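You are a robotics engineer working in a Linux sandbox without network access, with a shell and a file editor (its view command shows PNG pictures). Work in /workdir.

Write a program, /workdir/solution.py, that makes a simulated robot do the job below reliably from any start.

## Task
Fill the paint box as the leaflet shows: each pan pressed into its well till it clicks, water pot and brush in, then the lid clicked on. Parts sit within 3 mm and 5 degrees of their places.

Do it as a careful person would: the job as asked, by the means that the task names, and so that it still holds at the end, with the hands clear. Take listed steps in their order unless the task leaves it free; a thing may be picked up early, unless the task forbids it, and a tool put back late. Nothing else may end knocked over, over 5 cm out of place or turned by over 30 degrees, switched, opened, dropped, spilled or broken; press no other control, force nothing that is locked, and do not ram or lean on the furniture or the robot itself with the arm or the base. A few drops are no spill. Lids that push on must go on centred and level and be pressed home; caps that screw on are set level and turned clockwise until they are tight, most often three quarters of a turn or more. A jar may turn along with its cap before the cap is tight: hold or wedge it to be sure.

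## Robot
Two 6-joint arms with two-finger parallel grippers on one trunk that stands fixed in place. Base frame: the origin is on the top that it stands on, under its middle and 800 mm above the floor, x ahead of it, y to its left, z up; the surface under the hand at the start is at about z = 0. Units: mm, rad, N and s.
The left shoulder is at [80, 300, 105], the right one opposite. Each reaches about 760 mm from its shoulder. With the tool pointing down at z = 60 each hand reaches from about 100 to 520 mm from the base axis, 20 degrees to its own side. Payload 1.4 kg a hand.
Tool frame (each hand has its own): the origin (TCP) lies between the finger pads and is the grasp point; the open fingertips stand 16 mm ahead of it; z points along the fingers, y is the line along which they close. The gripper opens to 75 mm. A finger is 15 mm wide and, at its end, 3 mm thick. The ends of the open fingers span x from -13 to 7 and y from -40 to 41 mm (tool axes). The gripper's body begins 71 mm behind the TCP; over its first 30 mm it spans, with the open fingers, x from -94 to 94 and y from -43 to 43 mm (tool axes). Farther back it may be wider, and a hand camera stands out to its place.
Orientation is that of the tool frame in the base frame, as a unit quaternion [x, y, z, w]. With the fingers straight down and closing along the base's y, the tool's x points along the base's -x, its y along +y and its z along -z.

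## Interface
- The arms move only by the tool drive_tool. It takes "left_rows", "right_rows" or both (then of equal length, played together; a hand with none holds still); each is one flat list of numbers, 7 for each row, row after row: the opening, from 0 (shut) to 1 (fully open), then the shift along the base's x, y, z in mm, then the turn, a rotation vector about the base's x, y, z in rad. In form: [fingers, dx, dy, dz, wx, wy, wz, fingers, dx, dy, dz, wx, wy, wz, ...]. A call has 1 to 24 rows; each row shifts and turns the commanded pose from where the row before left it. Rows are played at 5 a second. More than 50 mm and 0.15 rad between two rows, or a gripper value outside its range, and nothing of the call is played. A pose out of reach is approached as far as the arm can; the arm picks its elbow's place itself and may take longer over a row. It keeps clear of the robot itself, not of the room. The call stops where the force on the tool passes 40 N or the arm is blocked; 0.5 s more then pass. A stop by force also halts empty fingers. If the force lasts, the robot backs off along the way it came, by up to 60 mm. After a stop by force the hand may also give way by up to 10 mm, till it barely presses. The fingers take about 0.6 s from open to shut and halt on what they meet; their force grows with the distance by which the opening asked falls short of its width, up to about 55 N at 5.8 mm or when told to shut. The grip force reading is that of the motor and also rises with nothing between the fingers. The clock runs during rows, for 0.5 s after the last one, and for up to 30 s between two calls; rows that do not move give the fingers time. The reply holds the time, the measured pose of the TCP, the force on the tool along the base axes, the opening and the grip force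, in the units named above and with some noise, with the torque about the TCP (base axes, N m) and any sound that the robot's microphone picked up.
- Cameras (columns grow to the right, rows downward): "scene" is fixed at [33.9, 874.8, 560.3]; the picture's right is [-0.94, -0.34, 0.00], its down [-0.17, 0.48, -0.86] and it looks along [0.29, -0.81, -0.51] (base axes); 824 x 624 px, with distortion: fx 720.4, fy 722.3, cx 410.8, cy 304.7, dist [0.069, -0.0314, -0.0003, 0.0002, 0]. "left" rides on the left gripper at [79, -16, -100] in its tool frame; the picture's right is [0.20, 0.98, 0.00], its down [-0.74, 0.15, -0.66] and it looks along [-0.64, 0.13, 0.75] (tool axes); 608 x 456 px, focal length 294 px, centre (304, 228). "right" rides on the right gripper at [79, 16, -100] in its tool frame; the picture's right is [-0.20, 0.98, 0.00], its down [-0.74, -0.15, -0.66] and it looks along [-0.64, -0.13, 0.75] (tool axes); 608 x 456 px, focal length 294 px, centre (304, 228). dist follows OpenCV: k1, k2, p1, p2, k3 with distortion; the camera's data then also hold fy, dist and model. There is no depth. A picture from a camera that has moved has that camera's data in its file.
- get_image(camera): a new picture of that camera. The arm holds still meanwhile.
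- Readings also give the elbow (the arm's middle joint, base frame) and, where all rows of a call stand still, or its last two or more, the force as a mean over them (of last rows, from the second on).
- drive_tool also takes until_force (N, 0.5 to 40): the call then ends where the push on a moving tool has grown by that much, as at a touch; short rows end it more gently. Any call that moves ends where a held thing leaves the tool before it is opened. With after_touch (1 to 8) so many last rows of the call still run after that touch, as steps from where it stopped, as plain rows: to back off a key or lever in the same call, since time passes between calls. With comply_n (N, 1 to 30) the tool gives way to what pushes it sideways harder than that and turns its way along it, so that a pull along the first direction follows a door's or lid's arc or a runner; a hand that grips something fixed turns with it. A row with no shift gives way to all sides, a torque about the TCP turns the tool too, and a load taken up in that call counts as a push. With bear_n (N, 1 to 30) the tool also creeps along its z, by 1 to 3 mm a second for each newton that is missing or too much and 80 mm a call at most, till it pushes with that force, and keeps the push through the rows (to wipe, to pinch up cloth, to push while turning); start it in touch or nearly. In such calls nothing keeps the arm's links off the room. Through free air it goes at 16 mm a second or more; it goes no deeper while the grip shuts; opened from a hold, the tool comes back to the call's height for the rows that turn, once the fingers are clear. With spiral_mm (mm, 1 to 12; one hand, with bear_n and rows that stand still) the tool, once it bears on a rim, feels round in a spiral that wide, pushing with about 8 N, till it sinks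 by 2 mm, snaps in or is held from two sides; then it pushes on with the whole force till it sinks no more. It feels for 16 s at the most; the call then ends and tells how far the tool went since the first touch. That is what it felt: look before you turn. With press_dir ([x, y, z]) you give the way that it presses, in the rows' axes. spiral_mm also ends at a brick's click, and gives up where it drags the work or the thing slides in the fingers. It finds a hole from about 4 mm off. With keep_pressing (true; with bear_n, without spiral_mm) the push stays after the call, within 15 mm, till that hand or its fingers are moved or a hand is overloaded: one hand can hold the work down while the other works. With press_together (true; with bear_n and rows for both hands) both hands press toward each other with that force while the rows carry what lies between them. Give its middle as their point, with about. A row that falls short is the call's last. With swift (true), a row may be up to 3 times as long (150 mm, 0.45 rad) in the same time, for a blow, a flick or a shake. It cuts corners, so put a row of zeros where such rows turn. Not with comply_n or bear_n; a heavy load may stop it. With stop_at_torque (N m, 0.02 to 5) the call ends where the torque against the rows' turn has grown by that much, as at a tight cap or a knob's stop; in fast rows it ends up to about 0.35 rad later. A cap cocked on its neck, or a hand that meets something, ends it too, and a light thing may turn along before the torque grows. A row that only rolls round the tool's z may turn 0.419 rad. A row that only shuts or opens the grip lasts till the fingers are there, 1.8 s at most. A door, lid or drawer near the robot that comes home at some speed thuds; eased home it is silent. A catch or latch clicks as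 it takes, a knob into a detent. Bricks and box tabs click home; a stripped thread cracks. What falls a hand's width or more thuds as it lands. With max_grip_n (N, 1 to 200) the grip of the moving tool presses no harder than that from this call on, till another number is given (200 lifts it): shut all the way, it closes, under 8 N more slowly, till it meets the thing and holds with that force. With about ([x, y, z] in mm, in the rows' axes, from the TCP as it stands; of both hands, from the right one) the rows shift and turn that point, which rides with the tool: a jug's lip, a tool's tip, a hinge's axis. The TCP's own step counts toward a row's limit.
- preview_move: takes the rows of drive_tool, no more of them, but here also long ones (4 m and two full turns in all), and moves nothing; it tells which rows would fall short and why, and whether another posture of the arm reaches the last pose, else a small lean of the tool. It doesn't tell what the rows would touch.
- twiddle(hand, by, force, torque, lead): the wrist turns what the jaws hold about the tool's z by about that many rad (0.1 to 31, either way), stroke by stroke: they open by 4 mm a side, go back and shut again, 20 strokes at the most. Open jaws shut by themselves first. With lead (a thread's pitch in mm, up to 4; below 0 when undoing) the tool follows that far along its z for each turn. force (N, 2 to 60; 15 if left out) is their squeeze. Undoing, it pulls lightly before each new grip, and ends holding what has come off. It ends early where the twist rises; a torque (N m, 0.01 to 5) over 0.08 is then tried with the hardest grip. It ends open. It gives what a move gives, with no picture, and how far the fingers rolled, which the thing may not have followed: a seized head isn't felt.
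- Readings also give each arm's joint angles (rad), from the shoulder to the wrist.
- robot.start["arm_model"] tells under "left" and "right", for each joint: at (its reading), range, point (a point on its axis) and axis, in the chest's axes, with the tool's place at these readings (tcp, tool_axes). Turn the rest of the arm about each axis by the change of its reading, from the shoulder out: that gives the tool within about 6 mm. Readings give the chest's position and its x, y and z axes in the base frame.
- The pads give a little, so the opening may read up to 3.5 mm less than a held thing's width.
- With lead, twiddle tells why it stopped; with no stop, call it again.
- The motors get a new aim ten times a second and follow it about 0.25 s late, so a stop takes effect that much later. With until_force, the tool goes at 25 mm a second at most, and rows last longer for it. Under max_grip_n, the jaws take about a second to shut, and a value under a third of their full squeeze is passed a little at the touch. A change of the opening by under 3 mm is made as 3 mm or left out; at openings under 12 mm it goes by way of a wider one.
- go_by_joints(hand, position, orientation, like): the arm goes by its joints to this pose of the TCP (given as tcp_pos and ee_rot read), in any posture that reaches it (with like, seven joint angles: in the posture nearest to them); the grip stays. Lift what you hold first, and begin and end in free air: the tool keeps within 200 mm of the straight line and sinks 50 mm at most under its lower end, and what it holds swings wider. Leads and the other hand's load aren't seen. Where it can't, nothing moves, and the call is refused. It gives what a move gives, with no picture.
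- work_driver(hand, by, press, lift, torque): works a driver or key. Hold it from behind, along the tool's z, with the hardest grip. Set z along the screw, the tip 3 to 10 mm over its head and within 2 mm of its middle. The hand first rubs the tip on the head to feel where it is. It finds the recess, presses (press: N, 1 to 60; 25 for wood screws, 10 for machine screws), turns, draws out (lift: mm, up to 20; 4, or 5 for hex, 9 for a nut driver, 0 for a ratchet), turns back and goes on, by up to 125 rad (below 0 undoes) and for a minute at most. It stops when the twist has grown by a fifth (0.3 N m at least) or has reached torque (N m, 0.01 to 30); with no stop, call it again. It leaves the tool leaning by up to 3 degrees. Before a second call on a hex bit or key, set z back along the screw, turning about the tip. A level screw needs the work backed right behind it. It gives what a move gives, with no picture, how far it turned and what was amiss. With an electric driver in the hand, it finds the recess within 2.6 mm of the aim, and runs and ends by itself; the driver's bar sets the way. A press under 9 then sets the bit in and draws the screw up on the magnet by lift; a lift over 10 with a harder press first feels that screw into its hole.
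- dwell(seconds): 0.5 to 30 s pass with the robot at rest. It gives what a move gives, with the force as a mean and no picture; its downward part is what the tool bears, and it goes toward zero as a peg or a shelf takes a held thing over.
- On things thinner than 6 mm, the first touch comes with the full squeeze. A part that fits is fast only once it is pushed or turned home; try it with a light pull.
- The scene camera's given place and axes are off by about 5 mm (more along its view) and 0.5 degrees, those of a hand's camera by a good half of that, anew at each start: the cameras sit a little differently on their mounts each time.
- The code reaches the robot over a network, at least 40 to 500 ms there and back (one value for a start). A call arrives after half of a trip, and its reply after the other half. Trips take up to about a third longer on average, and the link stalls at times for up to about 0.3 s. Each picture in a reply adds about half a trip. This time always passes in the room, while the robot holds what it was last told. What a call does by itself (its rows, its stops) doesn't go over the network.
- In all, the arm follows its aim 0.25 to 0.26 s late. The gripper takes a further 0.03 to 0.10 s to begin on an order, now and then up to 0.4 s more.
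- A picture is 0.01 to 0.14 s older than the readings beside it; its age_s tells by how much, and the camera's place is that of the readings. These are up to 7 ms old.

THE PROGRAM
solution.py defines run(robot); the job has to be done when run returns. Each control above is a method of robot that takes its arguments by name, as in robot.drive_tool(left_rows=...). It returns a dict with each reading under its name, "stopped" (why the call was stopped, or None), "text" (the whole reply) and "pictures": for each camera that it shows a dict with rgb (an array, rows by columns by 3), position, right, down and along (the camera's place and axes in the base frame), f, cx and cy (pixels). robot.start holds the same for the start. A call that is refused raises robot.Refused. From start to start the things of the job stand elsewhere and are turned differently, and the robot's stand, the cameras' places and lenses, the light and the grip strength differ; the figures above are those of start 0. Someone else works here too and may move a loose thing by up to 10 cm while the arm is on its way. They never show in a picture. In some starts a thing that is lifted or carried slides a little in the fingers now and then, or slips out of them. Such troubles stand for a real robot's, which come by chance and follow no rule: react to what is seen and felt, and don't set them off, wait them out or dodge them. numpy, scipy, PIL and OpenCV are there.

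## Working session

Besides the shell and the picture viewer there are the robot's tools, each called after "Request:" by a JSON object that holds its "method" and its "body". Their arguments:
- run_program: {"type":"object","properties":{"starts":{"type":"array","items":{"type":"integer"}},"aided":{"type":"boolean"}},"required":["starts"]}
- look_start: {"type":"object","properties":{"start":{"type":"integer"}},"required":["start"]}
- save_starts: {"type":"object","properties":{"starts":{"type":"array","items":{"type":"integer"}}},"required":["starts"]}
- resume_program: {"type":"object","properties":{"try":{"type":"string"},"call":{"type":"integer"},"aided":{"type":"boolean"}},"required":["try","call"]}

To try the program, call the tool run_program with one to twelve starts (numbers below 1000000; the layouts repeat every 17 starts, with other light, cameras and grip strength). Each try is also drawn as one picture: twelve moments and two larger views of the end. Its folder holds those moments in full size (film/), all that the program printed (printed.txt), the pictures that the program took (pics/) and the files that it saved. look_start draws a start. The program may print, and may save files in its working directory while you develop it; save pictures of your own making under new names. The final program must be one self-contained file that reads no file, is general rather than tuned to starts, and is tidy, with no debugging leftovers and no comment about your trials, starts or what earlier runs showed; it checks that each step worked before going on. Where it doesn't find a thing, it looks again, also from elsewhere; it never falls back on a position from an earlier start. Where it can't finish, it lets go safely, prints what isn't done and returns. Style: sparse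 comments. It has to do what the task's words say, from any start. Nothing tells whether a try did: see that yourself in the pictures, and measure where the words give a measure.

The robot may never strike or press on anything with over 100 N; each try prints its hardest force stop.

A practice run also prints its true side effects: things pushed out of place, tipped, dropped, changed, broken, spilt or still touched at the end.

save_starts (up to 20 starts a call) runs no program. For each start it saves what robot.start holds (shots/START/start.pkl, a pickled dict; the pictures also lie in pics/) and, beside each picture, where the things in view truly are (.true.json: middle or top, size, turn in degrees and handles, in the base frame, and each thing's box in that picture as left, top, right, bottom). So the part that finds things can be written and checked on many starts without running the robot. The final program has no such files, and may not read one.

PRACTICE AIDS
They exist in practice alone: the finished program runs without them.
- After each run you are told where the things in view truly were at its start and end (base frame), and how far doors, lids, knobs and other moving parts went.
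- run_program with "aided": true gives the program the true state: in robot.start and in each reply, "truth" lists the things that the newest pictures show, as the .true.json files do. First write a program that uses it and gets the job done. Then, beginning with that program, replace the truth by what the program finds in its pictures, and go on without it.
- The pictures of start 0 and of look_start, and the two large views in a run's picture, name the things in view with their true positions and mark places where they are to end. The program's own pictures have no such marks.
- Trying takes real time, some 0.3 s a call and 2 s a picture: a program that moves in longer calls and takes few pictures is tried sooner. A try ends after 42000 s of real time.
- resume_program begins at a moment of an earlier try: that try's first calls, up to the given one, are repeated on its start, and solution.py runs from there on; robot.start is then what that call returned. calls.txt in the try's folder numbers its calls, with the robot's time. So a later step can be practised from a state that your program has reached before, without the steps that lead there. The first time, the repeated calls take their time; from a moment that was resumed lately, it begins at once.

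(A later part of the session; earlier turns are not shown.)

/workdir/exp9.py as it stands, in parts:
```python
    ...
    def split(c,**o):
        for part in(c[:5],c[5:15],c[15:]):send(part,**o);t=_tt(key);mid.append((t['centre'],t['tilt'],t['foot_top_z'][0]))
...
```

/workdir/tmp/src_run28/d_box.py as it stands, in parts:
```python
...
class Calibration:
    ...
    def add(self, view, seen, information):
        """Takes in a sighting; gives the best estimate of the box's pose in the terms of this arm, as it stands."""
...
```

```bash
cd /workdir && ./mk.sh final && wc -l solution.py && (python -m pyflakes solution.py 2>&1 | head; python -m vulture solution.py 2>&1 | head -3); python - <<'EOF'
import re,collections,ast
s=open('solution.py').read()
words=collections.Counter(re.findall(r'[A-Za-z_]\w*',s))
t=ast.parse(s)
names=set()
for n in ast.walk(t):
    if isinstance(n,(ast.FunctionDef,ast.ClassDef)):names.add(n.name)
    if isinstance(n,ast.Name) and isinstance(n.ctx,ast.Store):names.add(n.id)
    if isinstance(n,ast.Attribute) and isinstance(n.ctx,ast.Store):names.add(n.attr)
    if isinstance(n,ast.arg):names.add(n.arg)
print('once:',[n for n in names if words[n]==1])
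print('long lines',[(i+1,len(l)) for i,l in enumerate(s.split('\n')) if len(l)>135])
EOF
grep -n "truth\|open(\|pickle\|import " solution.py; grep -n "#" solution.py | cut -c1-200; cat src/d_box.py
```

```text
1769 solution.py
python3.13: No module named pyflakes
python3.13: No module named vulture
once: ['run']
long lines [(1593, 136)]
2:import collections
3:import contextlib
4:import itertools
5:import re
7:import cv2
8:import numpy as np
9:from scipy.ndimage import distance_transform_edt
10:from scipy.spatial.transform import Rotation
124:DOWN = pose(R=np.diag([-1.0, 1, -1]))  # a tool that points down, its camera on the -x side
133:                   (-90, 0, -60), (-90, 10, -60)], float)  # corners, in the tool's frame with the jaws shut
152:    FRICTION = np.array([5.0, 16.5, 11.0, 9.5, 10.5, 9.5]) * 1e-3  # how far a joint trails its command
153:    FINE = np.array([2.0, 2.5, 2.5, 2.5, 2.5, 4.0]) * 1e-3  # smaller moves are not tried
154:    STIFFNESS = np.array([80.0, 80.0, 80.0, 10.0, 10.0, 10.0])  # N m / rad
172:        self.load = self.width = self.origin = None  # the thing in the fingers, and where it lay
173:        self.hold = self.grasped = None  # its pose in the tool's frame: as last seen, and as it was taken
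174:        self.touched = None  # the thing that any click heard belongs to
175:        self.slack = 0.0  # degrees by which the load's pitch in the fingers may be off
396:# hue and its spread, least saturation, range of brightness
529:# The paint box, measured from the middle of its top; its x is short and points from the groove to the wells.
607:    P[rim & (slant < 0.45)] -= 3 * m[rim & (slant < 0.45)] + 6 * EZ  # there the ledge for the lid shows beyond the top
662:TIP = np.array([8.0, 38.5, 13.0])  # where the silhouette of an open finger peaks, in the tool's frame
764:Sighting = collections.namedtuple("Sighting", "T mark edges eye")  # the mark runs from 0 to 1
770:    parts, creases, stack = (), None, 2  # the first part is searched for; they are stacked along that axis
771:    glossy, sheen = False, 0.0  # whether its sides mirror their surroundings; how much of its colour gleams hide
772:    tone, sway, slight = (0, 2), 12, 11  # its brightness; how far a guess may be off; a tilt that counts as none
773:    height = 5.0  # of the first part over the board, as a first guess
774:    aim, distance = np.zeros(3), 55.0  # what to point at for a close look, and from how far
775:    spins = turns(EZ, (0, 180))  # turns that leave it the same
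776:    rests = [np.eye(4)]  # ways to lie it down
778:    gives = (0, -8, 8, -18, 18)  # degrees by which it may have turned between the fingers
779:    leeway = ((0, 0),)  # shifts outward and turns by which a grasp at the end of the reach may be off
780:    faint = -np.inf  # in the fingers, what lies lower than this is hard to make out
781:    # The way in: the leading corner's shift outward, its height over its place, the share of the tilt,
782:    # the force outward and the force down, and the rows that it takes to get there.
786:    stir = 25.0  # degrees by which the outward force swings, so that friction on one wall cannot hold the corner
787:    play = (3, 5)  # how freely it is fitted when its place in the box is checked
788:    allowed = (2.8, 2.8, 3.8, 5.5)  # how far off its place it may then seem: along its axes, and turned
985:    steps = np.array(Thing.steps) - np.outer((0, 2, 2, 2, 2, 1, 0, 0), np.eye(6)[1])  # its foot is rounded
1023:    grasps = np.vstack([grasps(frames, range(-18, 19, 6), -4.5), grasps(frames, [0], 2)])  # the last ones for the groove
1109:SPARE = 14.0  # how much wider than a thing the fingers open to take it
1111:          (230, 70, 0), (400, 110, 0))  # places to look at, and twists of the hand
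1438:        total = take[:, None] + seats + 8 * (lean(T) > 6)  # picked up askew, it sits in the fingers as one cannot quite tell
# The paint box, measured from the middle of its top; its x is short and points from the groove to the wells.
BOX_TOP, BOARD_TOP = 28.0, 9.0
BOX_HALF = np.array([59.4, 102.0])
WELLS = {colour: (x, 80.1 - 38 * i)
         for x, row in ((32.6, ("yellow", "orange", "red", "pink")), (-16.4, ("purple", "blue", "green", "brown")))
         for i, colour in enumerate(row)}
WELL_HALF, WELL_DEPTH = np.array([17.0, 11.5]), 6.0
POT_WELL, POT_WELL_RADIUS = (13.6, -74.9), 18.5
GROOVE, GROOVE_HALF = (-47.4, 0.1), np.array([6.6, 76.9])


def box_edges():
    """Points on the rims of the box's top, the way onto the white top from each, and whose rim it is."""
    rows = []

    def rectangle(name, middle, half, way):
        for axis, s in itertools.product((0, 1), (1, -1)):
            reach = half[1 - axis] - 1.8
            for t in np.linspace(-reach, reach, int(reach / 1.9) + 2):
                p, n = np.r_[middle, 0.0], np.zeros(3)
                p[axis] += s * half[axis]
                p[1 - axis] += t
                n[axis] = s * way
                rows.append((p, n, name))

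    for colour, middle in WELLS.items():
        rectangle(colour + " pan", middle, WELL_HALF, 1)
    rectangle("brush", GROOVE, GROOVE_HALF, 1)
    rectangle("rim", (0, 0), BOX_HALF, -1)
    rows += [(np.r_[POT_WELL, 0] + POT_WELL_RADIUS * n, n, "water pot") for n in ring(1, 0, 28)]
    return tuple(np.array(column) for column in zip(*rows))


BOX_P, BOX_N, BOX_OWNER = box_edges()


def plan_grid(half_x, half_y, cell):
    return np.stack(np.meshgrid(np.arange(-half_x, half_x + 0.01, cell), np.arange(-half_y, half_y + 0.01, cell),
                                [0.0], indexing="ij"), -1)[:, :, 0]


def box_drawing(degrees, scale, half, cell):
    """How bright the box looks from above, turned and scaled."""
    P = apply(turn(EZ, -degrees), plan_grid(*half, cell))[..., :2] / scale
    image = np.where((abs(P) < BOX_HALF).all(-1), 1.0, 0.35)
    for middle in WELLS.values():
        image[(abs(P - middle) < WELL_HALF).all(-1)] = 0.72
    image[(abs(P - GROOVE) < GROOVE_HALF).all(-1) | (norm(P - POT_WELL) < POT_WELL_RADIUS)] = 0.75
    return image.astype(np.float32)


def detail(image, valid, width):
    valid = valid.astype(np.float32)
    mean = cv2.GaussianBlur(image * valid, (0, 0), width) / np.maximum(cv2.GaussianBlur(valid, (0, 0), width), 1e-3)
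    return (image - mean) * valid


def match_box(view, T, spread, angles, scales=(1.0,), cell=1.5):
    """The level box pose within so many mm of T that agrees best with the picture."""
    half = (78, 120) if max(np.abs(angles)) < 15 else (135, 135)
    seen = view.sample(view.rgb.min(2), apply(T, plan_grid(half[0] + spread, half[1] + spread, cell)))
    seen = detail(seen, seen > 40, 9 / cell)
    best = (-np.inf,)
    for a, s in itertools.product(angles, scales):
        drawing = box_drawing(a, s, half, cell)
        _, value, _, at = cv2.minMaxLoc(cv2.matchTemplate(seen, detail(drawing, drawing > 0, 9 / cell), cv2.TM_CCORR))
        best = max(best, (value / s, a, s, at))
    _, a, s, at = best
    found = T @ flat((at[1] * cell - spread, at[0] * cell - spread, 0), a)
    return pose(view.eye + (found[:3, 3] - view.eye) / s, found[:3, :3])


def box_features(view, T, filled):
    """The edges that the picture should have against the box's white top: points, tangents and ways onto the white."""
    eye = apply(inv(T), view.eye)
    shown = ~np.isin(BOX_OWNER, [thing.name for thing in filled])
    P, m, rim = BOX_P[shown], BOX_N[shown], BOX_OWNER[shown] == "rim"
    slant = ((eye - P) * m).sum(1) / eye[2]
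    P[rim & (slant < 0.45)] -= 3 * m[rim & (slant < 0.45)] + 6 * EZ  # there the ledge for the lid shows beyond the top
    P[rim & (slant < -0.03), 2] = BOARD_TOP - BOX_TOP
    rows = [(P, np.cross(m, EZ), m)]
    for thing in filled:
        if thing.name.endswith("pan"):
            P, t, m = thing.parts[0].outline(view, T @ thing.seat, 7)
            rows.append((apply(thing.seat, P[P[:, 2] > 6]), *(v[P[:, 2] > 6] @ thing.seat[:3, :3].T for v in (t, m))))
    P, t, m = (np.concatenate(column) for column in zip(*rows))
    uv, free = view.project(apply(T, P)), np.ones(len(P), bool)
    for thing in filled:
        own = (P[:, 2] > 0) & (norm(P - thing.seat[:3, 3]) < 22)
        for part in thing.parts:
            free &= own | (depth_in(view.project(apply(T @ thing.seat, part.hull)), uv) < -3)
    free &= view.shows(uv, 4)
    return P[free], t[free], m[free]


def fit_box(view, T, filled=(), reaches=(7, 5, 3, 2, 2)):
    """Fits the box's edges. Gives the pose, the number and share of edge points that fit, and the information."""
    grey = view.rgb.min(2)
    prior = Prior(T, 15, 4)
    for reach in reaches:
        P, t, m = box_features(view, T, filled)
        if len(P) < 30:
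            return T, 0, 0.0, None
        uv, n = view.across(apply(T, P), t @ T[:3, :3].T, m @ T[:3, :3].T)
        steps = np.arange(-reach - 2, reach + 2.01, 0.5)
        p = profiles(grey, uv, n, steps)
        white = np.percentile(p.max(1), 60)
        slope = p[:, 3:-1] - p[:, 1:-3]
        score = ((np.minimum(slope, 0.12 * white) + 0.1 * slope) * (p[:, 4:] > np.where(P[:, 2:] < -9, 0.25, 0.7) * white)
                 * np.exp(-0.6 * (steps[2:-2] / reach) ** 2))
        found = uv + n * (steps[2] + 0.5 * crest(slope, score.argmax(1)))[:, None]
        ok = score.max(1) > 0.02 * white
        T, r, H = adjust(T, view, P, found, n, ok * np.where(P[:, 2] == 0, 2.0, 1.0), prior, max(0.25 * reach, 0.7))
    good = int((ok & (abs(r) < np.where(P[:, 2] == 0, 0.9, 1.4))).sum())
    return T, good, good / len(P), H


def search_box(view, filled=()):
    """Looks for the box anywhere in a picture. Gives the number of edge points that fit, and the pose."""
    middle = pose(view.hit(view.centre * (1, 0.7), BOX_TOP))
    rough = match_box(view, middle, 150, range(0, 360, 6), cell=3)
    found = [fit_box(view, match_box(view, rough @ turn(EZ, a), 15, range(-4, 5, 4), (0.93, 1, 1.07)), filled) for a in (0, 180)]
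    return max(((edges * (share > 0.6), T) for T, edges, share, _ in found), key=lambda pair: pair[0])


def box_white(views, box):
    """The colour cast of a camera, from the box's white top."""
    P = apply(box, plan_grid(56, 98, 2))
    colours = np.vstack([view.sample(view.rgb, P)[view.shows(view.project(P))] for view in views])
    colours = colours[(colours.min(1) > 110) & (colours.max(1) < 245)]
    return np.median(colours / colours.mean(1, keepdims=True), 0) if len(colours) > 50 else np.ones(3)


TIP = np.array([8.0, 38.5, 13.0])  # where the silhouette of an open finger peaks, in the tool's frame


def mount_from_tips(arm, views):
    """The camera's true place on the tool, from views with open fingers: only they are dark in all of them."""
    brightest = np.max([view.rgb.max(2) for view in views], 0)
    camera = View(views[0].picture, arm.read_mount)
    tips = TIP * [[1, -1, 1], [1, 1, 1]]
    peaks = []
    for u, v in np.round(camera.project(tips)).astype(int):
        patch = cv2.resize(brightest[v - 22:v + 36, u - 26:u + 27], None, fx=4, fy=4)
        dark, light = np.percentile(patch[150:], 10), np.percentile(patch[:100], 40)
        labels = cv2.connectedComponents((patch < (dark + light) / 2).astype(np.uint8))[1]
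        if light < dark + 50 or not labels[-1].any():
            return None
        rows, columns = np.nonzero(labels == np.bincount(labels[-1][labels[-1] > 0]).argmax())
        peaks.append([u - 26.4 + columns[rows < rows.min() + 6].mean() / 4, v - 22.5 + rows.min() / 4])
    d = camera.ray(np.array(peaks))
    t = np.linalg.lstsq(np.c_[d[0], -d[1]], tips[0] - tips[1], rcond=None)[0]
    error = camera.eye + t @ d / 2 - tips.mean(0)
    if norm(t[0] * d[0] - t[1] * d[1] - tips[0] + tips[1]) > 1.3 or norm(error) > 14:
        return None
    return pose(-error) @ arm.read_mount


class Calibration:
    """Kalman filter for both arms' joint offsets and the box's place, fed with sightings of the box."""

    def __init__(self, arms, box):
        self.arms, self.box = arms, box
        self.P = np.diag(np.r_[np.tile([0.025, 0.025, 0.025, 0.035, 0.025, 0.025], 2), 12, 12, 0.03] ** 2)

    def loosen(self):
        """The box has been touched and may have slid."""
        self.P[12:, 12:] += np.diag([2.0, 2.0, 0.015]) ** 2

    def add(self, view, seen, information):
        """Takes in a sighting; gives the best estimate of the box's pose in the terms of this arm, as it stands."""
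        arm = view.arm
        relative = inv(view.T) @ seen
        T, J = arm.jacobian(view.q + arm.bias)
        seen = T @ arm.mount @ relative
        J[:3] += np.cross(J[3:].T, seen[:3, 3] - T[:3, 3]).T
        first = 6 * self.arms.index(arm)
        H = np.zeros((6, 15))
        H[:, first:first + 6], H[[0, 1, 5], [12, 13, 14]] = J, -1
        blur = 6 * np.linalg.inv(information)
        noise = blur + 0.005 ** 2 * J @ J.T + np.diag([0.3] * 3 + [1e-5] * 3)
        miss = offset(seen, self.box)
        if miss @ np.linalg.solve(H @ self.P @ H.T + noise, miss) > 30:
            self.P[12:, 12:] += np.diag([30.0, 30.0, 0.2]) ** 2
        trust = np.linalg.inv(H @ self.P @ H.T + noise)
        relative = inv(T @ arm.mount) @ nudged(seen, blur @ trust @ miss)
        K = self.P @ H.T @ trust
        change = K @ miss
        self.P = (np.eye(15) - K @ H) @ self.P
        for i, each in enumerate(self.arms):
            each.bias = each.bias + change[6 * i:6 * i + 6]
        self.box = nudged(self.box, np.r_[change[12:14], 0, 0, 0, change[14]])
        view.place(arm.fk(view.q + arm.bias) @ arm.mount)
        return view.T @ relative
```

Request:
{"method": "run_program", "body": {"starts": [204,205,206,207,208,209,210,211,212]}}

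```text
start 204: the program ran to its end; ended at 917 s after 479 calls; force stops 0; side effects: none; picture: runs/030_start204/film.png
truly, at the start (base frame, mm): little water pot middle [197.0, 218.0, 20.0], turned 26.0 degrees; short mop brush middle [410.0, 50.0, 23.0], turned 59.0 degrees; yellow paint pan middle [345.0, 315.0, 17.0], turned -90.0 degrees; orange paint pan middle [193.0, 331.0, 12.0], turned -170.0 degrees; red paint pan middle [355.0, 240.0, 17.0], turned -50.0 degrees; pink paint pan middle [421.0, 363.0, 13.0], turned 10.0 degrees; purple paint pan middle [246.0, 293.0, 17.0], turned -54.0 degrees; blue paint pan middle [420.0, 315.0, 17.0], turned -90.0 degrees; green paint pan middle [474.0, 266.0, 14.0], turned -123.0 degrees; brown paint pan middle [477.0, 329.0, 12.0], turned -179.0 degrees; paint box lid middle [348.0, -177.0, 37.0], turned -5.0 degrees; paint dish middle [550.0, -340.0, 11.0], turned 90.0 degrees; paint dish middle [560.0, -245.0, 11.0], turned 90.0 degrees; paint box leaflet middle [633.0, 256.0, 133.0], turned -90.0 degrees; blunt pencil middle [364.0, -490.0, 3.0], turned 95.0 degrees; paint dish middle [550.0, -150.0, 11.0], turned 90.0 degrees
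truly, at the end (base frame, mm): little water pot middle [298.0, -24.0, 36.0], turned -37.0 degrees; short mop brush middle [238.0, 51.0, 28.0], turned -4.0 degrees; yellow paint pan middle [319.0, 130.0, 30.0], turned 89.0 degrees; orange paint pan middle [319.0, 92.0, 30.0], turned 89.0 degrees; red paint pan middle [318.0, 54.0, 30.0], turned -90.0 degrees; pink paint pan middle [318.0, 16.0, 30.0], turned 89.0 degrees; purple paint pan middle [270.0, 130.0, 30.0], turned -90.0 degrees; blue paint pan middle [270.0, 92.0, 30.0], turned -89.0 degrees; green paint pan middle [269.0, 54.0, 30.0], turned 89.0 degrees; brown paint pan middle [269.0, 16.0, 30.0], turned 90.0 degrees; paint box lid middle [285.0, 50.0, 50.0], turned -90.0 degrees; rinsing jar middle [270.0, -570.0, 50.0], turned 90.0 degrees; blunt pencil middle [364.0, -490.0, 3.0], turned 95.0 degrees; blunt pencil middle [392.0, -500.0, 3.0], turned 91.0 degrees; blunt pencil middle [420.0, -510.0, 3.0], turned 87.0 degrees; sharpener button middle [548.0, -490.0, 119.0], slid to -0.0 (shut 0.0, open 4.0)
truly, parts that move: hair dryer switch turns from -12 (shut) to 12 (open) degrees: -12 at the start, -12 to -12 on the way, -12 at the end; sharpener button slides from 0 (shut) to 4 (open) mm: -0 at the start, -0 to -0 on the way, -0 at the end
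The paint box is filled and shut.

start 205: the program ran to its end; ended at 940 s after 484 calls; force stops 0; side effects: none; picture: runs/030_start205/film.png
truly, at the start (base frame, mm): little water pot middle [240.0, 220.0, 23.0], turned 118.0 degrees; short mop brush middle [410.0, -50.0, 23.0], turned 55.0 degrees; yellow paint pan middle [380.0, 155.0, 17.0], turned 16.0 degrees; orange paint pan middle [207.0, 162.0, 17.0], turned -57.0 degrees; red paint pan middle [378.0, 289.0, 8.0], turned 39.0 degrees; pink paint pan middle [336.0, 154.0, 17.0], turned -7.0 degrees; purple paint pan middle [270.0, 159.0, 17.0], turned -90.0 degrees; blue paint pan middle [437.0, 255.0, 16.0], turned -157.0 degrees; green paint pan middle [423.0, 349.0, 8.0], turned -144.0 degrees; brown paint pan middle [469.0, 156.0, 16.0], turned 45.0 degrees; paint box lid middle [324.0, -327.0, 37.0], turned -166.0 degrees; paint dish middle [550.0, -250.0, 11.0], turned 90.0 degrees; paint dish middle [560.0, -345.0, 11.0], turned 90.0 degrees; paint dish middle [550.0, -440.0, 11.0], turned 90.0 degrees; dish of linseed oil middle [540.0, -130.0, 11.0], turned 90.0 degrees; paint box leaflet middle [620.0, 155.0, 133.0], turned -92.0 degrees
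truly, at the end (base frame, mm): little water pot middle [300.0, -125.0, 36.0], turned -162.0 degrees; short mop brush middle [238.0, -49.0, 28.0], turned -180.0 degrees; yellow paint pan middle [318.0, 31.0, 30.0], turned -90.0 degrees; orange paint pan middle [318.0, -7.0, 30.0], turned -89.0 degrees; red paint pan middle [318.0, -45.0, 30.0], turned 91.0 degrees; pink paint pan middle [318.0, -83.0, 30.0], turned 91.0 degrees; purple paint pan middle [269.0, 31.0, 30.0], turned -90.0 degrees; blue paint pan middle [269.0, -7.0, 30.0], turned 91.0 degrees; green paint pan middle [269.0, -45.0, 30.0], turned 91.0 degrees; brown paint pan middle [269.0, -83.0, 30.0], turned 91.0 degrees; paint box lid middle [285.0, -49.0, 50.0], turned -90.0 degrees; blunt pencil middle [364.0, -590.0, 3.0], turned 95.0 degrees; blunt pencil middle [392.0, -600.0, 3.0], turned 91.0 degrees; rinsing jar middle [270.0, -670.0, 50.0], turned 90.0 degrees; blunt pencil middle [420.0, -610.0, 3.0], turned 87.0 degrees; hair dryer switch middle [518.0, 512.0, 51.0], turned to -12.0 degrees (shut -12.0, open 12.0)
truly, parts that move: hair dryer switch turns from -12 (shut) to 12 (open) degrees: -12 at the start, -12 to -12 on the way, -12 at the end; sharpener button slides from 0 (shut) to 4 (open) mm: -0 at the start, -0 to -0 on the way, -0 at the end; staple gun lever turns from 0 (shut) to 22 (open) degrees: -0 at the start, -0 to -0 on the way, -0 at the end
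The paint box is filled and shut.

start 206: the program ran to its end; ended at 928 s after 433 calls; force stops 0; side effects: none; picture: runs/030_start206/film.png
truly, at the start (base frame, mm): little water pot middle [238.0, 165.0, 23.0], turned 74.0 degrees; short mop brush middle [360.0, 0.0, 23.0], turned 57.0 degrees; yellow paint pan middle [319.0, 262.0, 17.0], turned -32.0 degrees; orange paint pan middle [213.0, 285.0, 17.0], turned -25.0 degrees; red paint pan middle [331.0, 198.0, 17.0], turned 28.0 degrees; pink paint pan middle [417.0, 355.0, 8.0], turned 91.0 degrees; purple paint pan middle [224.0, 227.0, 17.0], turned 82.0 degrees; blue paint pan middle [294.0, 373.0, 8.0], turned -53.0 degrees; green paint pan middle [365.0, 287.0, 17.0], turned 2.0 degrees; brown paint pan middle [422.0, 242.0, 15.0], turned 84.0 degrees; paint box lid middle [276.0, -283.0, 37.0], turned 166.0 degrees; paint dish middle [510.0, -295.0, 11.0], turned 90.0 degrees; paint dish middle [500.0, -200.0, 11.0], turned 90.0 degrees; paint dish middle [500.0, -390.0, 11.0], turned 90.0 degrees; paint box leaflet middle [566.0, 198.0, 133.0], turned -88.0 degrees; gesso tub middle [610.0, -360.0, 30.0], turned -90.0 degrees
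truly, at the end (base frame, mm): little water pot middle [249.0, -76.0, 36.0], turned 128.0 degrees; short mop brush middle [189.0, 0.0, 28.0], turned -3.0 degrees; yellow paint pan middle [269.0, 80.0, 30.0], turned -90.0 degrees; orange paint pan middle [268.0, 42.0, 30.0], turned 90.0 degrees; red paint pan middle [268.0, 4.0, 30.0], turned -90.0 degrees; pink paint pan middle [268.0, -34.0, 30.0], turned -90.0 degrees; purple paint pan middle [220.0, 80.0, 30.0], turned -90.0 degrees; blue paint pan middle [219.0, 42.0, 30.0], turned 89.0 degrees; green paint pan middle [219.0, 4.0, 30.0], turned -89.0 degrees; brown paint pan middle [219.0, -34.0, 30.0], turned 90.0 degrees; paint box lid middle [235.0, 0.0, 50.0], turned -90.0 degrees; blunt pencil middle [314.0, -540.0, 3.0], turned 95.0 degrees; blunt pencil middle [342.0, -550.0, 3.0], turned 91.0 degrees; blunt pencil middle [370.0, -560.0, 3.0], turned 87.0 degrees; sharpener button middle [498.0, -540.0, 119.0], slid to -0.0 (shut 0.0, open 4.0); rinsing jar middle [220.0, -620.0, 50.0], turned 90.0 degrees
truly, parts that move: hair dryer switch turns from -12 (shut) to 12 (open) degrees: -12 at the start, -12 to -12 on the way, -12 at the end; sharpener button slides from 0 (shut) to 4 (open) mm: -0 at the start, -0 to -0 on the way, -0 at the end
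The paint box is filled and shut.

start 207: the program ran to its end; ended at 1039 s after 471 calls; force stops 0; side effects: none; picture: runs/030_start207/film.png
truly, at the start (base frame, mm): little water pot middle [247.0, 276.0, 23.0], turned -124.0 degrees; short mop brush middle [410.0, 100.0, 23.0], turned 61.0 degrees; yellow paint pan middle [378.0, 378.0, 17.0], turned 176.0 degrees; orange paint pan middle [229.0, 395.0, 17.0], turned -75.0 degrees; red paint pan middle [453.0, 465.0, 8.0], turned 107.0 degrees; pink paint pan middle [430.0, 314.0, 17.0], turned -165.0 degrees; purple paint pan middle [301.0, 388.0, 17.0], turned 34.0 degrees; blue paint pan middle [337.0, 492.0, 8.0], turned 43.0 degrees; green paint pan middle [371.0, 320.0, 17.0], turned -58.0 degrees; brown paint pan middle [341.0, 264.0, 17.0], turned -51.0 degrees; paint box lid middle [375.0, -196.0, 37.0], turned -103.0 degrees; paint dish middle [550.0, -290.0, 11.0], turned 90.0 degrees; blunt pencil middle [364.0, -440.0, 3.0], turned 95.0 degrees; blunt pencil middle [392.0, -450.0, 3.0], turned 91.0 degrees; sharpener button middle [548.0, -440.0, 119.0], slid to -0.0 (shut 0.0, open 4.0); blunt pencil middle [420.0, -460.0, 3.0], turned 87.0 degrees
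truly, at the end (base frame, mm): little water pot middle [299.0, 26.0, 36.0], turned 91.0 degrees; short mop brush middle [238.0, 101.0, 29.0], turned -180.0 degrees; yellow paint pan middle [318.0, 180.0, 30.0], turned -90.0 degrees; orange paint pan middle [318.0, 142.0, 30.0], turned 89.0 degrees; red paint pan middle [318.0, 104.0, 30.0], turned -90.0 degrees; pink paint pan middle [318.0, 66.0, 30.0], turned 90.0 degrees; purple paint pan middle [269.0, 180.0, 30.0], turned 89.0 degrees; blue paint pan middle [269.0, 142.0, 30.0], turned -89.0 degrees; green paint pan middle [269.0, 104.0, 30.0], turned 89.0 degrees; brown paint pan middle [269.0, 66.0, 30.0], turned -90.0 degrees; paint box lid middle [285.0, 100.0, 50.0], turned -90.0 degrees; rinsing jar middle [270.0, -520.0, 50.0], turned 90.0 degrees; blunt pencil middle [364.0, -440.0, 3.0], turned 95.0 degrees; blunt pencil middle [392.0, -450.0, 3.0], turned 91.0 degrees; blunt pencil middle [420.0, -460.0, 3.0], turned 87.0 degrees; paint bottle middle [370.0, -660.0, 49.0], turned -90.0 degrees
truly, parts that move: sharpener button slides from 0 (shut) to 4 (open) mm: -0 at the start, -0 to -0 on the way, -0 at the end; hair dryer switch turns from -12 (shut) to 12 (open) degrees: -12 at the start, -12 to -12 on the way, -12 at the end; shavings tray slides from 0 (shut) to 55 (open) mm: 0 at the start, 0 to 0 on the way, 0 at the end; paint mixer switch turns from -12 (shut) to 12 (open) degrees: -12 at the start, -12 to -12 on the way, -12 at the end
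The paint box is filled and shut.

start 208: the program ran to its end; ended at 907 s after 460 calls; force stops 0; side effects: none; picture: runs/030_start208/film.png
truly, at the start (base frame, mm): little water pot middle [215.0, 228.0, 23.0], turned 83.0 degrees; short mop brush middle [410.0, 50.0, 23.0], turned 54.0 degrees; yellow paint pan middle [344.0, 289.0, 17.0], turned -26.0 degrees; orange paint pan middle [294.0, 199.0, 17.0], turned 159.0 degrees; red paint pan middle [409.0, 388.0, 8.0], turned 122.0 degrees; pink paint pan middle [342.0, 410.0, 8.0], turned -4.0 degrees; purple paint pan middle [210.0, 339.0, 17.0], turned 42.0 degrees; blue paint pan middle [391.0, 278.0, 17.0], turned -157.0 degrees; green paint pan middle [348.0, 206.0, 17.0], turned -42.0 degrees; brown paint pan middle [471.0, 431.0, 8.0], turned -130.0 degrees; paint box lid middle [317.0, -191.0, 37.0], turned 131.0 degrees; paint dish middle [550.0, -340.0, 11.0], turned 90.0 degrees; paint dish middle [560.0, -245.0, 11.0], turned 90.0 degrees; paint box leaflet middle [625.0, 247.0, 133.0], turned -88.0 degrees; blunt pencil middle [364.0, -490.0, 3.0], turned 95.0 degrees; paint dish middle [550.0, -150.0, 11.0], turned 90.0 degrees
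truly, at the end (base frame, mm): little water pot middle [298.0, -25.0, 36.0], turned -61.0 degrees; short mop brush middle [237.0, 50.0, 29.0], turned -180.0 degrees; yellow paint pan middle [317.0, 130.0, 30.0], turned -90.0 degrees; orange paint pan middle [317.0, 92.0, 30.0], turned 90.0 degrees; red paint pan middle [317.0, 54.0, 30.0], turned -90.0 degrees; pink paint pan middle [317.0, 16.0, 30.0], turned -89.0 degrees; purple paint pan middle [268.0, 130.0, 30.0], turned -90.0 degrees; blue paint pan middle [268.0, 92.0, 30.0], turned 90.0 degrees; green paint pan middle [268.0, 54.0, 30.0], turned -89.0 degrees; brown paint pan middle [268.0, 16.0, 30.0], turned 90.0 degrees; paint box lid middle [284.0, 50.0, 50.0], turned -90.0 degrees; rinsing jar middle [270.0, -570.0, 50.0], turned 90.0 degrees; blunt pencil middle [364.0, -490.0, 3.0], turned 95.0 degrees; blunt pencil middle [392.0, -500.0, 3.0], turned 91.0 degrees; blunt pencil middle [420.0, -510.0, 3.0], turned 87.0 degrees; sharpener button middle [548.0, -490.0, 119.0], slid to -0.0 (shut 0.0, open 4.0)
truly, parts that move: hair dryer switch turns from -12 (shut) to 12 (open) degrees: -12 at the start, -12 to -12 on the way, -12 at the end; sharpener button slides from 0 (shut) to 4 (open) mm: -0 at the start, -0 to -0 on the way, -0 at the end
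The paint box is filled and shut.

start 209: the program ran to its end; ended at 1133 s after 552 calls; force stops 0; side effects: none; picture: runs/030_start209/film.png
truly, at the start (base frame, mm): little water pot middle [290.0, 53.0, 23.0], turned -115.0 degrees; short mop brush middle [410.0, -150.0, 23.0], turned 58.0 degrees; yellow paint pan middle [468.0, 235.0, 8.0], turned -176.0 degrees; orange paint pan middle [262.0, -12.0, 17.0], turned 61.0 degrees; red paint pan middle [395.0, 129.0, 17.0], turned 55.0 degrees; pink paint pan middle [345.0, 3.0, 17.0], turned -90.0 degrees; purple paint pan middle [223.0, 96.0, 17.0], turned 6.0 degrees; blue paint pan middle [402.0, 214.0, 8.0], turned -173.0 degrees; green paint pan middle [353.0, 237.0, 8.0], turned -105.0 degrees; brown paint pan middle [473.0, 131.0, 14.0], turned 91.0 degrees; paint box lid middle [363.0, -349.0, 37.0], turned -170.0 degrees; hair dryer switch middle [518.0, 412.0, 51.0], turned to -12.0 degrees (shut -12.0, open 12.0); dish of linseed oil middle [540.0, -230.0, 11.0], turned 90.0 degrees; paint box board middle [335.0, -150.0, 11.0], turned -90.0 degrees; paint dish middle [550.0, -350.0, 11.0], turned 90.0 degrees; hair dryer middle [533.0, 368.0, 36.0], turned -90.0 degrees
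truly, at the end (base frame, mm): little water pot middle [300.0, -225.0, 36.0], turned 93.0 degrees; short mop brush middle [238.0, -149.0, 28.0], turned 0.0 degrees; yellow paint pan middle [318.0, -70.0, 30.0], turned -89.0 degrees; red paint pan middle [318.0, -146.0, 30.0], turned 90.0 degrees; pink paint pan middle [319.0, -184.0, 30.0], turned -90.0 degrees; purple paint pan middle [269.0, -70.0, 30.0], turned 90.0 degrees; blue paint pan middle [269.0, -108.0, 30.0], turned -90.0 degrees; green paint pan middle [269.0, -146.0, 30.0], turned -90.0 degrees; brown paint pan middle [270.0, -184.0, 30.0], turned -91.0 degrees; paint box lid middle [285.0, -150.0, 50.0], turned 90.0 degrees; hair dryer switch middle [518.0, 412.0, 51.0], turned to -12.0 degrees (shut -12.0, open 12.0); staple gun lever middle [275.0, 677.0, 137.0], turned to -0.0 degrees (shut 0.0, open 22.0); staple gun middle [290.0, 680.0, 53.0], turned -170.0 degrees; porcelain paint box middle [285.0, -150.0, 19.0], turned -90.0 degrees; paint dish middle [550.0, -350.0, 11.0], turned 90.0 degrees; paint dish middle [560.0, -445.0, 11.0], turned 90.0 degrees
truly, parts that move: hair dryer switch turns from -12 (shut) to 12 (open) degrees: -12 at the start, -12 to -12 on the way, -12 at the end; staple gun lever turns from 0 (shut) to 22 (open) degrees: -0 at the start, -0 to -0 on the way, -0 at the end
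The paint box is filled and shut.

start 210: the program ran to its end; ended at 862 s after 440 calls; force stops 0; side effects: none; picture: runs/030_start210/film.png
truly, at the start (base frame, mm): little water pot middle [296.0, 206.0, 23.0], turned 177.0 degrees; short mop brush middle [410.0, 50.0, 23.0], turned 55.0 degrees; yellow paint pan middle [456.0, 447.0, 8.0], turned -172.0 degrees; orange paint pan middle [284.0, 357.0, 15.0], turned -34.0 degrees; red paint pan middle [475.0, 262.0, 14.0], turned 29.0 degrees; pink paint pan middle [333.0, 454.0, 8.0], turned -75.0 degrees; purple paint pan middle [231.0, 235.0, 17.0], turned -88.0 degrees; blue paint pan middle [361.0, 365.0, 12.0], turned 180.0 degrees; green paint pan middle [345.0, 259.0, 17.0], turned -90.0 degrees; brown paint pan middle [417.0, 374.0, 8.0], turned -84.0 degrees; paint box lid middle [301.0, -229.0, 36.0], turned -158.0 degrees; paint dish middle [550.0, -340.0, 11.0], turned 90.0 degrees; paint dish middle [560.0, -245.0, 11.0], turned 90.0 degrees; paint box leaflet middle [610.0, 249.0, 133.0], turned -88.0 degrees; blunt pencil middle [364.0, -490.0, 3.0], turned 95.0 degrees; paint dish middle [550.0, -150.0, 11.0], turned 90.0 degrees
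truly, at the end (base frame, mm): little water pot middle [298.0, -25.0, 36.0], turned 29.0 degrees; short mop brush middle [238.0, 51.0, 28.0], turned -1.0 degrees; yellow paint pan middle [319.0, 130.0, 30.0], turned 90.0 degrees; orange paint pan middle [318.0, 92.0, 30.0], turned 90.0 degrees; red paint pan middle [318.0, 54.0, 30.0], turned -91.0 degrees; pink paint pan middle [318.0, 16.0, 30.0], turned 89.0 degrees; purple paint pan middle [270.0, 130.0, 30.0], turned -90.0 degrees; blue paint pan middle [269.0, 92.0, 30.0], turned -91.0 degrees; green paint pan middle [269.0, 54.0, 30.0], turned 89.0 degrees; brown paint pan middle [269.0, 16.0, 30.0], turned 90.0 degrees; paint box lid middle [285.0, 50.0, 50.0], turned -90.0 degrees; rinsing jar middle [270.0, -570.0, 50.0], turned 90.0 degrees; blunt pencil middle [364.0, -490.0, 3.0], turned 95.0 degrees; blunt pencil middle [392.0, -500.0, 3.0], turned 91.0 degrees; blunt pencil middle [420.0, -510.0, 3.0], turned 87.0 degrees; sharpener button middle [548.0, -490.0, 119.0], slid to -0.0 (shut 0.0, open 4.0)
truly, parts that move: hair dryer switch turns from -12 (shut) to 12 (open) degrees: -12 at the start, -12 to -12 on the way, -12 at the end; shavings tray slides from 0 (shut) to 55 (open) mm: 0 at the start, 0 to 0 on the way, 0 at the end; sharpener button slides from 0 (shut) to 4 (open) mm: -0 at the start, -0 to -0 on the way, -0 at the end
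purple pan: it is not where it was
The paint box is filled and shut.

start 211: the program ran to its end; ended at 791 s after 372 calls; force stops 0; side effects: none; picture: runs/030_start211/film.png
truly, at the start (base frame, mm): little water pot middle [219.0, 105.0, 23.0], turned 89.0 degrees; short mop brush middle [410.0, -50.0, 23.0], turned 59.0 degrees; yellow paint pan middle [471.0, 265.0, 8.0], turned -120.0 degrees; orange paint pan middle [274.0, 112.0, 17.0], turned 140.0 degrees; red paint pan middle [386.0, 159.0, 17.0], turned -114.0 degrees; pink paint pan middle [326.0, 104.0, 17.0], turned 36.0 degrees; purple paint pan middle [209.0, 207.0, 17.0], turned 33.0 degrees; blue paint pan middle [374.0, 214.0, 17.0], turned 1.0 degrees; green paint pan middle [348.0, 317.0, 8.0], turned -29.0 degrees; brown paint pan middle [420.0, 103.0, 17.0], turned -90.0 degrees; paint box lid middle [369.0, -307.0, 37.0], turned -28.0 degrees; paint dish middle [550.0, -250.0, 11.0], turned 90.0 degrees; paint dish middle [560.0, -345.0, 11.0], turned 90.0 degrees; paint dish middle [550.0, -440.0, 11.0], turned 90.0 degrees; dish of linseed oil middle [540.0, -130.0, 11.0], turned 90.0 degrees; paint box leaflet middle [608.0, 150.0, 133.0], turned -89.0 degrees
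truly, at the end (base frame, mm): little water pot middle [299.0, -124.0, 36.0], turned 178.0 degrees; short mop brush middle [239.0, -49.0, 28.0], turned -4.0 degrees; yellow paint pan middle [319.0, 31.0, 30.0], turned 89.0 degrees; orange paint pan middle [319.0, -7.0, 30.0], turned 90.0 degrees; red paint pan middle [319.0, -45.0, 30.0], turned -90.0 degrees; pink paint pan middle [319.0, -83.0, 30.0], turned -90.0 degrees; purple paint pan middle [270.0, 31.0, 30.0], turned -89.0 degrees; blue paint pan middle [270.0, -7.0, 30.0], turned -89.0 degrees; green paint pan middle [270.0, -45.0, 30.0], turned -89.0 degrees; brown paint pan middle [270.0, -83.0, 30.0], turned -89.0 degrees; paint box lid middle [286.0, -49.0, 50.0], turned 90.0 degrees; blunt pencil middle [364.0, -590.0, 3.0], turned 95.0 degrees; blunt pencil middle [392.0, -600.0, 3.0], turned 91.0 degrees; rinsing jar middle [270.0, -670.0, 50.0], turned 90.0 degrees; hair dryer switch middle [518.0, 512.0, 51.0], turned to -12.0 degrees (shut -12.0, open 12.0); blunt pencil middle [420.0, -610.0, 3.0], turned 87.0 degrees
truly, parts that move: hair dryer switch turns from -12 (shut) to 12 (open) degrees: -12 at the start, -12 to -12 on the way, -12 at the end; sharpener button slides from 0 (shut) to 4 (open) mm: -0 at the start, -0 to -0 on the way, -0 at the end; staple gun lever turns from 0 (shut) to 22 (open) degrees: -0 at the start, -0 to -0 on the way, -0 at the end
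The paint box is filled and shut.

start 212: the program ran to its end; ended at 1188 s after 513 calls; force stops 0; side effects: none; picture: runs/030_start212/film.png
truly, at the start (base frame, mm): little water pot middle [222.0, 41.0, 23.0], turned -40.0 degrees; short mop brush middle [410.0, -150.0, 23.0], turned 56.0 degrees; yellow paint pan middle [480.0, 99.0, 8.0], turned 0.0 degrees; orange paint pan middle [198.0, 123.0, 15.0], turned -113.0 degrees; red paint pan middle [333.0, 230.0, 8.0], turned 84.0 degrees; pink paint pan middle [339.0, 143.0, 17.0], turned -21.0 degrees; purple paint pan middle [291.0, 141.0, 17.0], turned 85.0 degrees; blue paint pan middle [422.0, 198.0, 8.0], turned -134.0 degrees; green paint pan middle [406.0, 131.0, 17.0], turned -89.0 degrees; brown paint pan middle [394.0, 80.0, 17.0], turned 52.0 degrees; paint box lid middle [324.0, -400.0, 37.0], turned 171.0 degrees; dish of linseed oil middle [540.0, -230.0, 11.0], turned 90.0 degrees; paint box board middle [335.0, -150.0, 11.0], turned -90.0 degrees; paint dish middle [550.0, -350.0, 11.0], turned 90.0 degrees; hair dryer middle [533.0, 368.0, 36.0], turned -90.0 degrees; porcelain paint box middle [285.0, -150.0, 19.0], turned -90.0 degrees
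truly, at the end (base frame, mm): little water pot middle [299.0, -224.0, 36.0], turned 162.0 degrees; short mop brush middle [239.0, -149.0, 29.0], turned -180.0 degrees; yellow paint pan middle [318.0, -69.0, 30.0], turned 90.0 degrees; orange paint pan middle [319.0, -107.0, 30.0], turned -90.0 degrees; red paint pan middle [319.0, -145.0, 30.0], turned 90.0 degrees; pink paint pan middle [319.0, -183.0, 30.0], turned -90.0 degrees; purple paint pan middle [269.0, -69.0, 30.0], turned 91.0 degrees; blue paint pan middle [270.0, -107.0, 30.0], turned -89.0 degrees; green paint pan middle [270.0, -145.0, 30.0], turned -90.0 degrees; brown paint pan middle [270.0, -183.0, 30.0], turned 91.0 degrees; paint box lid middle [286.0, -149.0, 50.0], turned 90.0 degrees; hair dryer switch middle [518.0, 412.0, 51.0], turned to -12.0 degrees (shut -12.0, open 12.0); staple gun middle [290.0, 680.0, 53.0], turned -170.0 degrees; porcelain paint box middle [286.0, -149.0, 19.0], turned -90.0 degrees; hair dryer middle [533.0, 368.0, 36.0], turned -90.0 degrees; paint box board middle [335.0, -150.0, 11.0], turned -90.0 degrees
truly, parts that move: hair dryer switch turns from -12 (shut) to 12 (open) degrees: -12 at the start, -12 to -12 on the way, -12 at the end; staple gun lever turns from 0 (shut) to 22 (open) degrees: -0 at the start, -0 to -0 on the way, -0 at the end
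The paint box is filled and shut.
```

```bash
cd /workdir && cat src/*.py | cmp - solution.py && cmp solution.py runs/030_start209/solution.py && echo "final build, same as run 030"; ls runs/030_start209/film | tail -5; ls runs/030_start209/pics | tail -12
```

```text
final build, same as run 030
07_455s.png
08_634s.png
09_875s.png
10_970s.png
11_1133s.png
572_right.json
572_right.png
574_right.json
574_right.png
577_right.json
577_right.png
586_right.json
586_right.png
589_right.json
589_right.png
603_right.json
603_right.png
```

View /workdir/runs/030_start209/film.png

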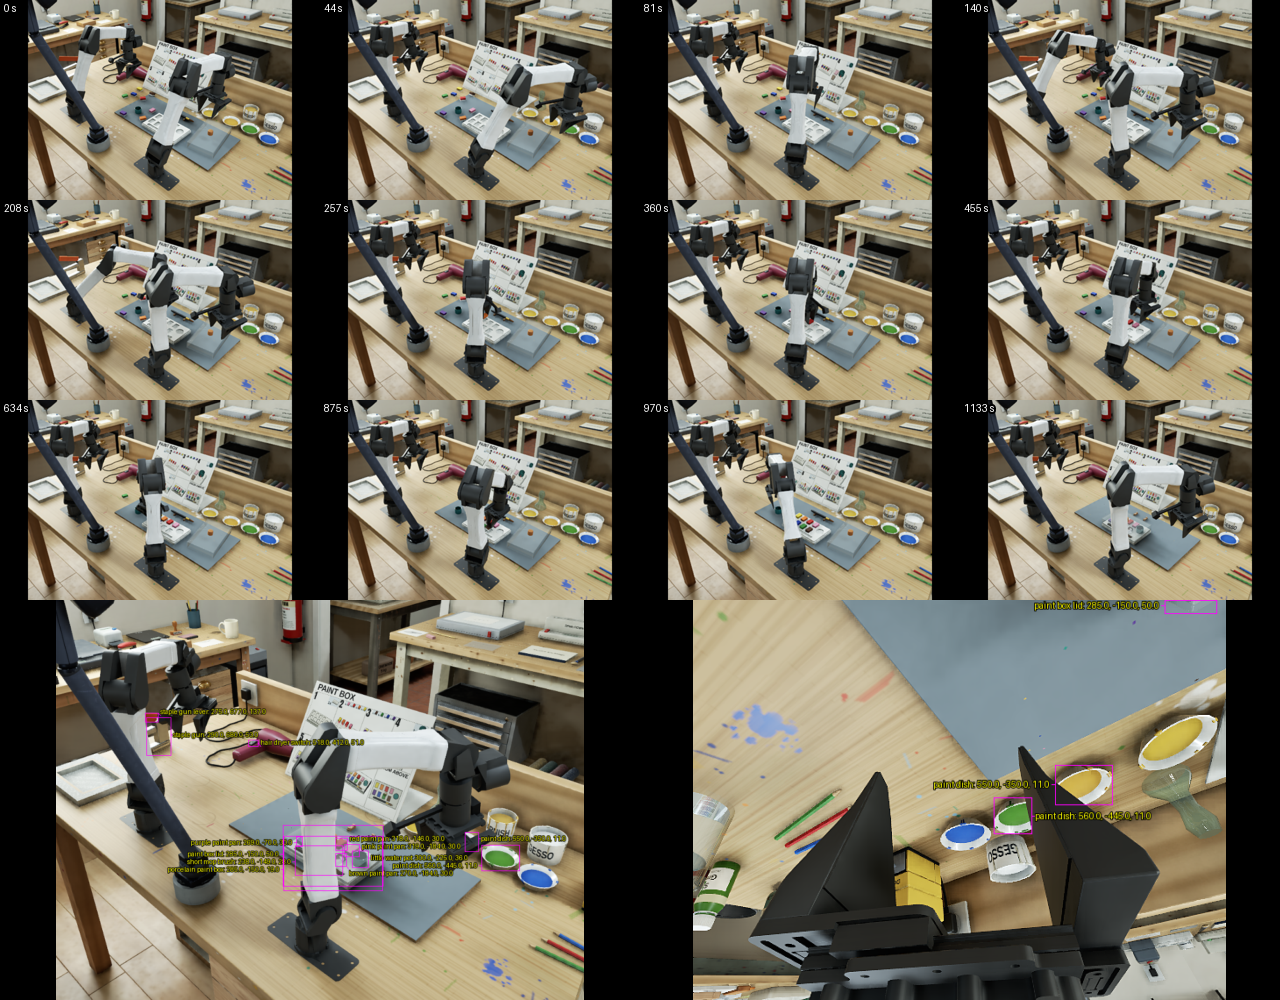

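```bash
cd /workdir && python - <<'EOF'
import cv2,glob,numpy as np
fs=sorted(glob.glob('runs/030_start209/pics/*_*.png'))[-8:]
print(fs)
ims=[cv2.imread(f) for f in (fs[0],fs[1],fs[2],fs[-1])]
ims=[cv2.resize(i[:300,100:520],None,fx=1.7,fy=1.7,interpolation=cv2.INTER_CUBIC) for i in ims]
cv2.imwrite('tmp/v.png',np.vstack([np.hstack(ims[:2]),np.hstack(ims[2:])]))
EOF
grep -c -i "snap\|click" runs/030_start209/calls.txt; tail -3 runs/030_start209/calls.txt | cut -c1-200
```

```text
['runs/030_start209/pics/568_right.png', 'runs/030_start209/pics/570_right.png', 'runs/030_start209/pics/572_right.png', 'runs/030_start209/pics/574_right.png', 'runs/030_start209/pics/577_right.png', 'runs/030_start209/pics/586_right.png', 'runs/030_start209/pics/589_right.png', 'runs/030_start209/pics/603_right.png']
0
550 1128.7 s drive_tool
551 1128.9 s get_image
552 1133.1 s drive_tool
```

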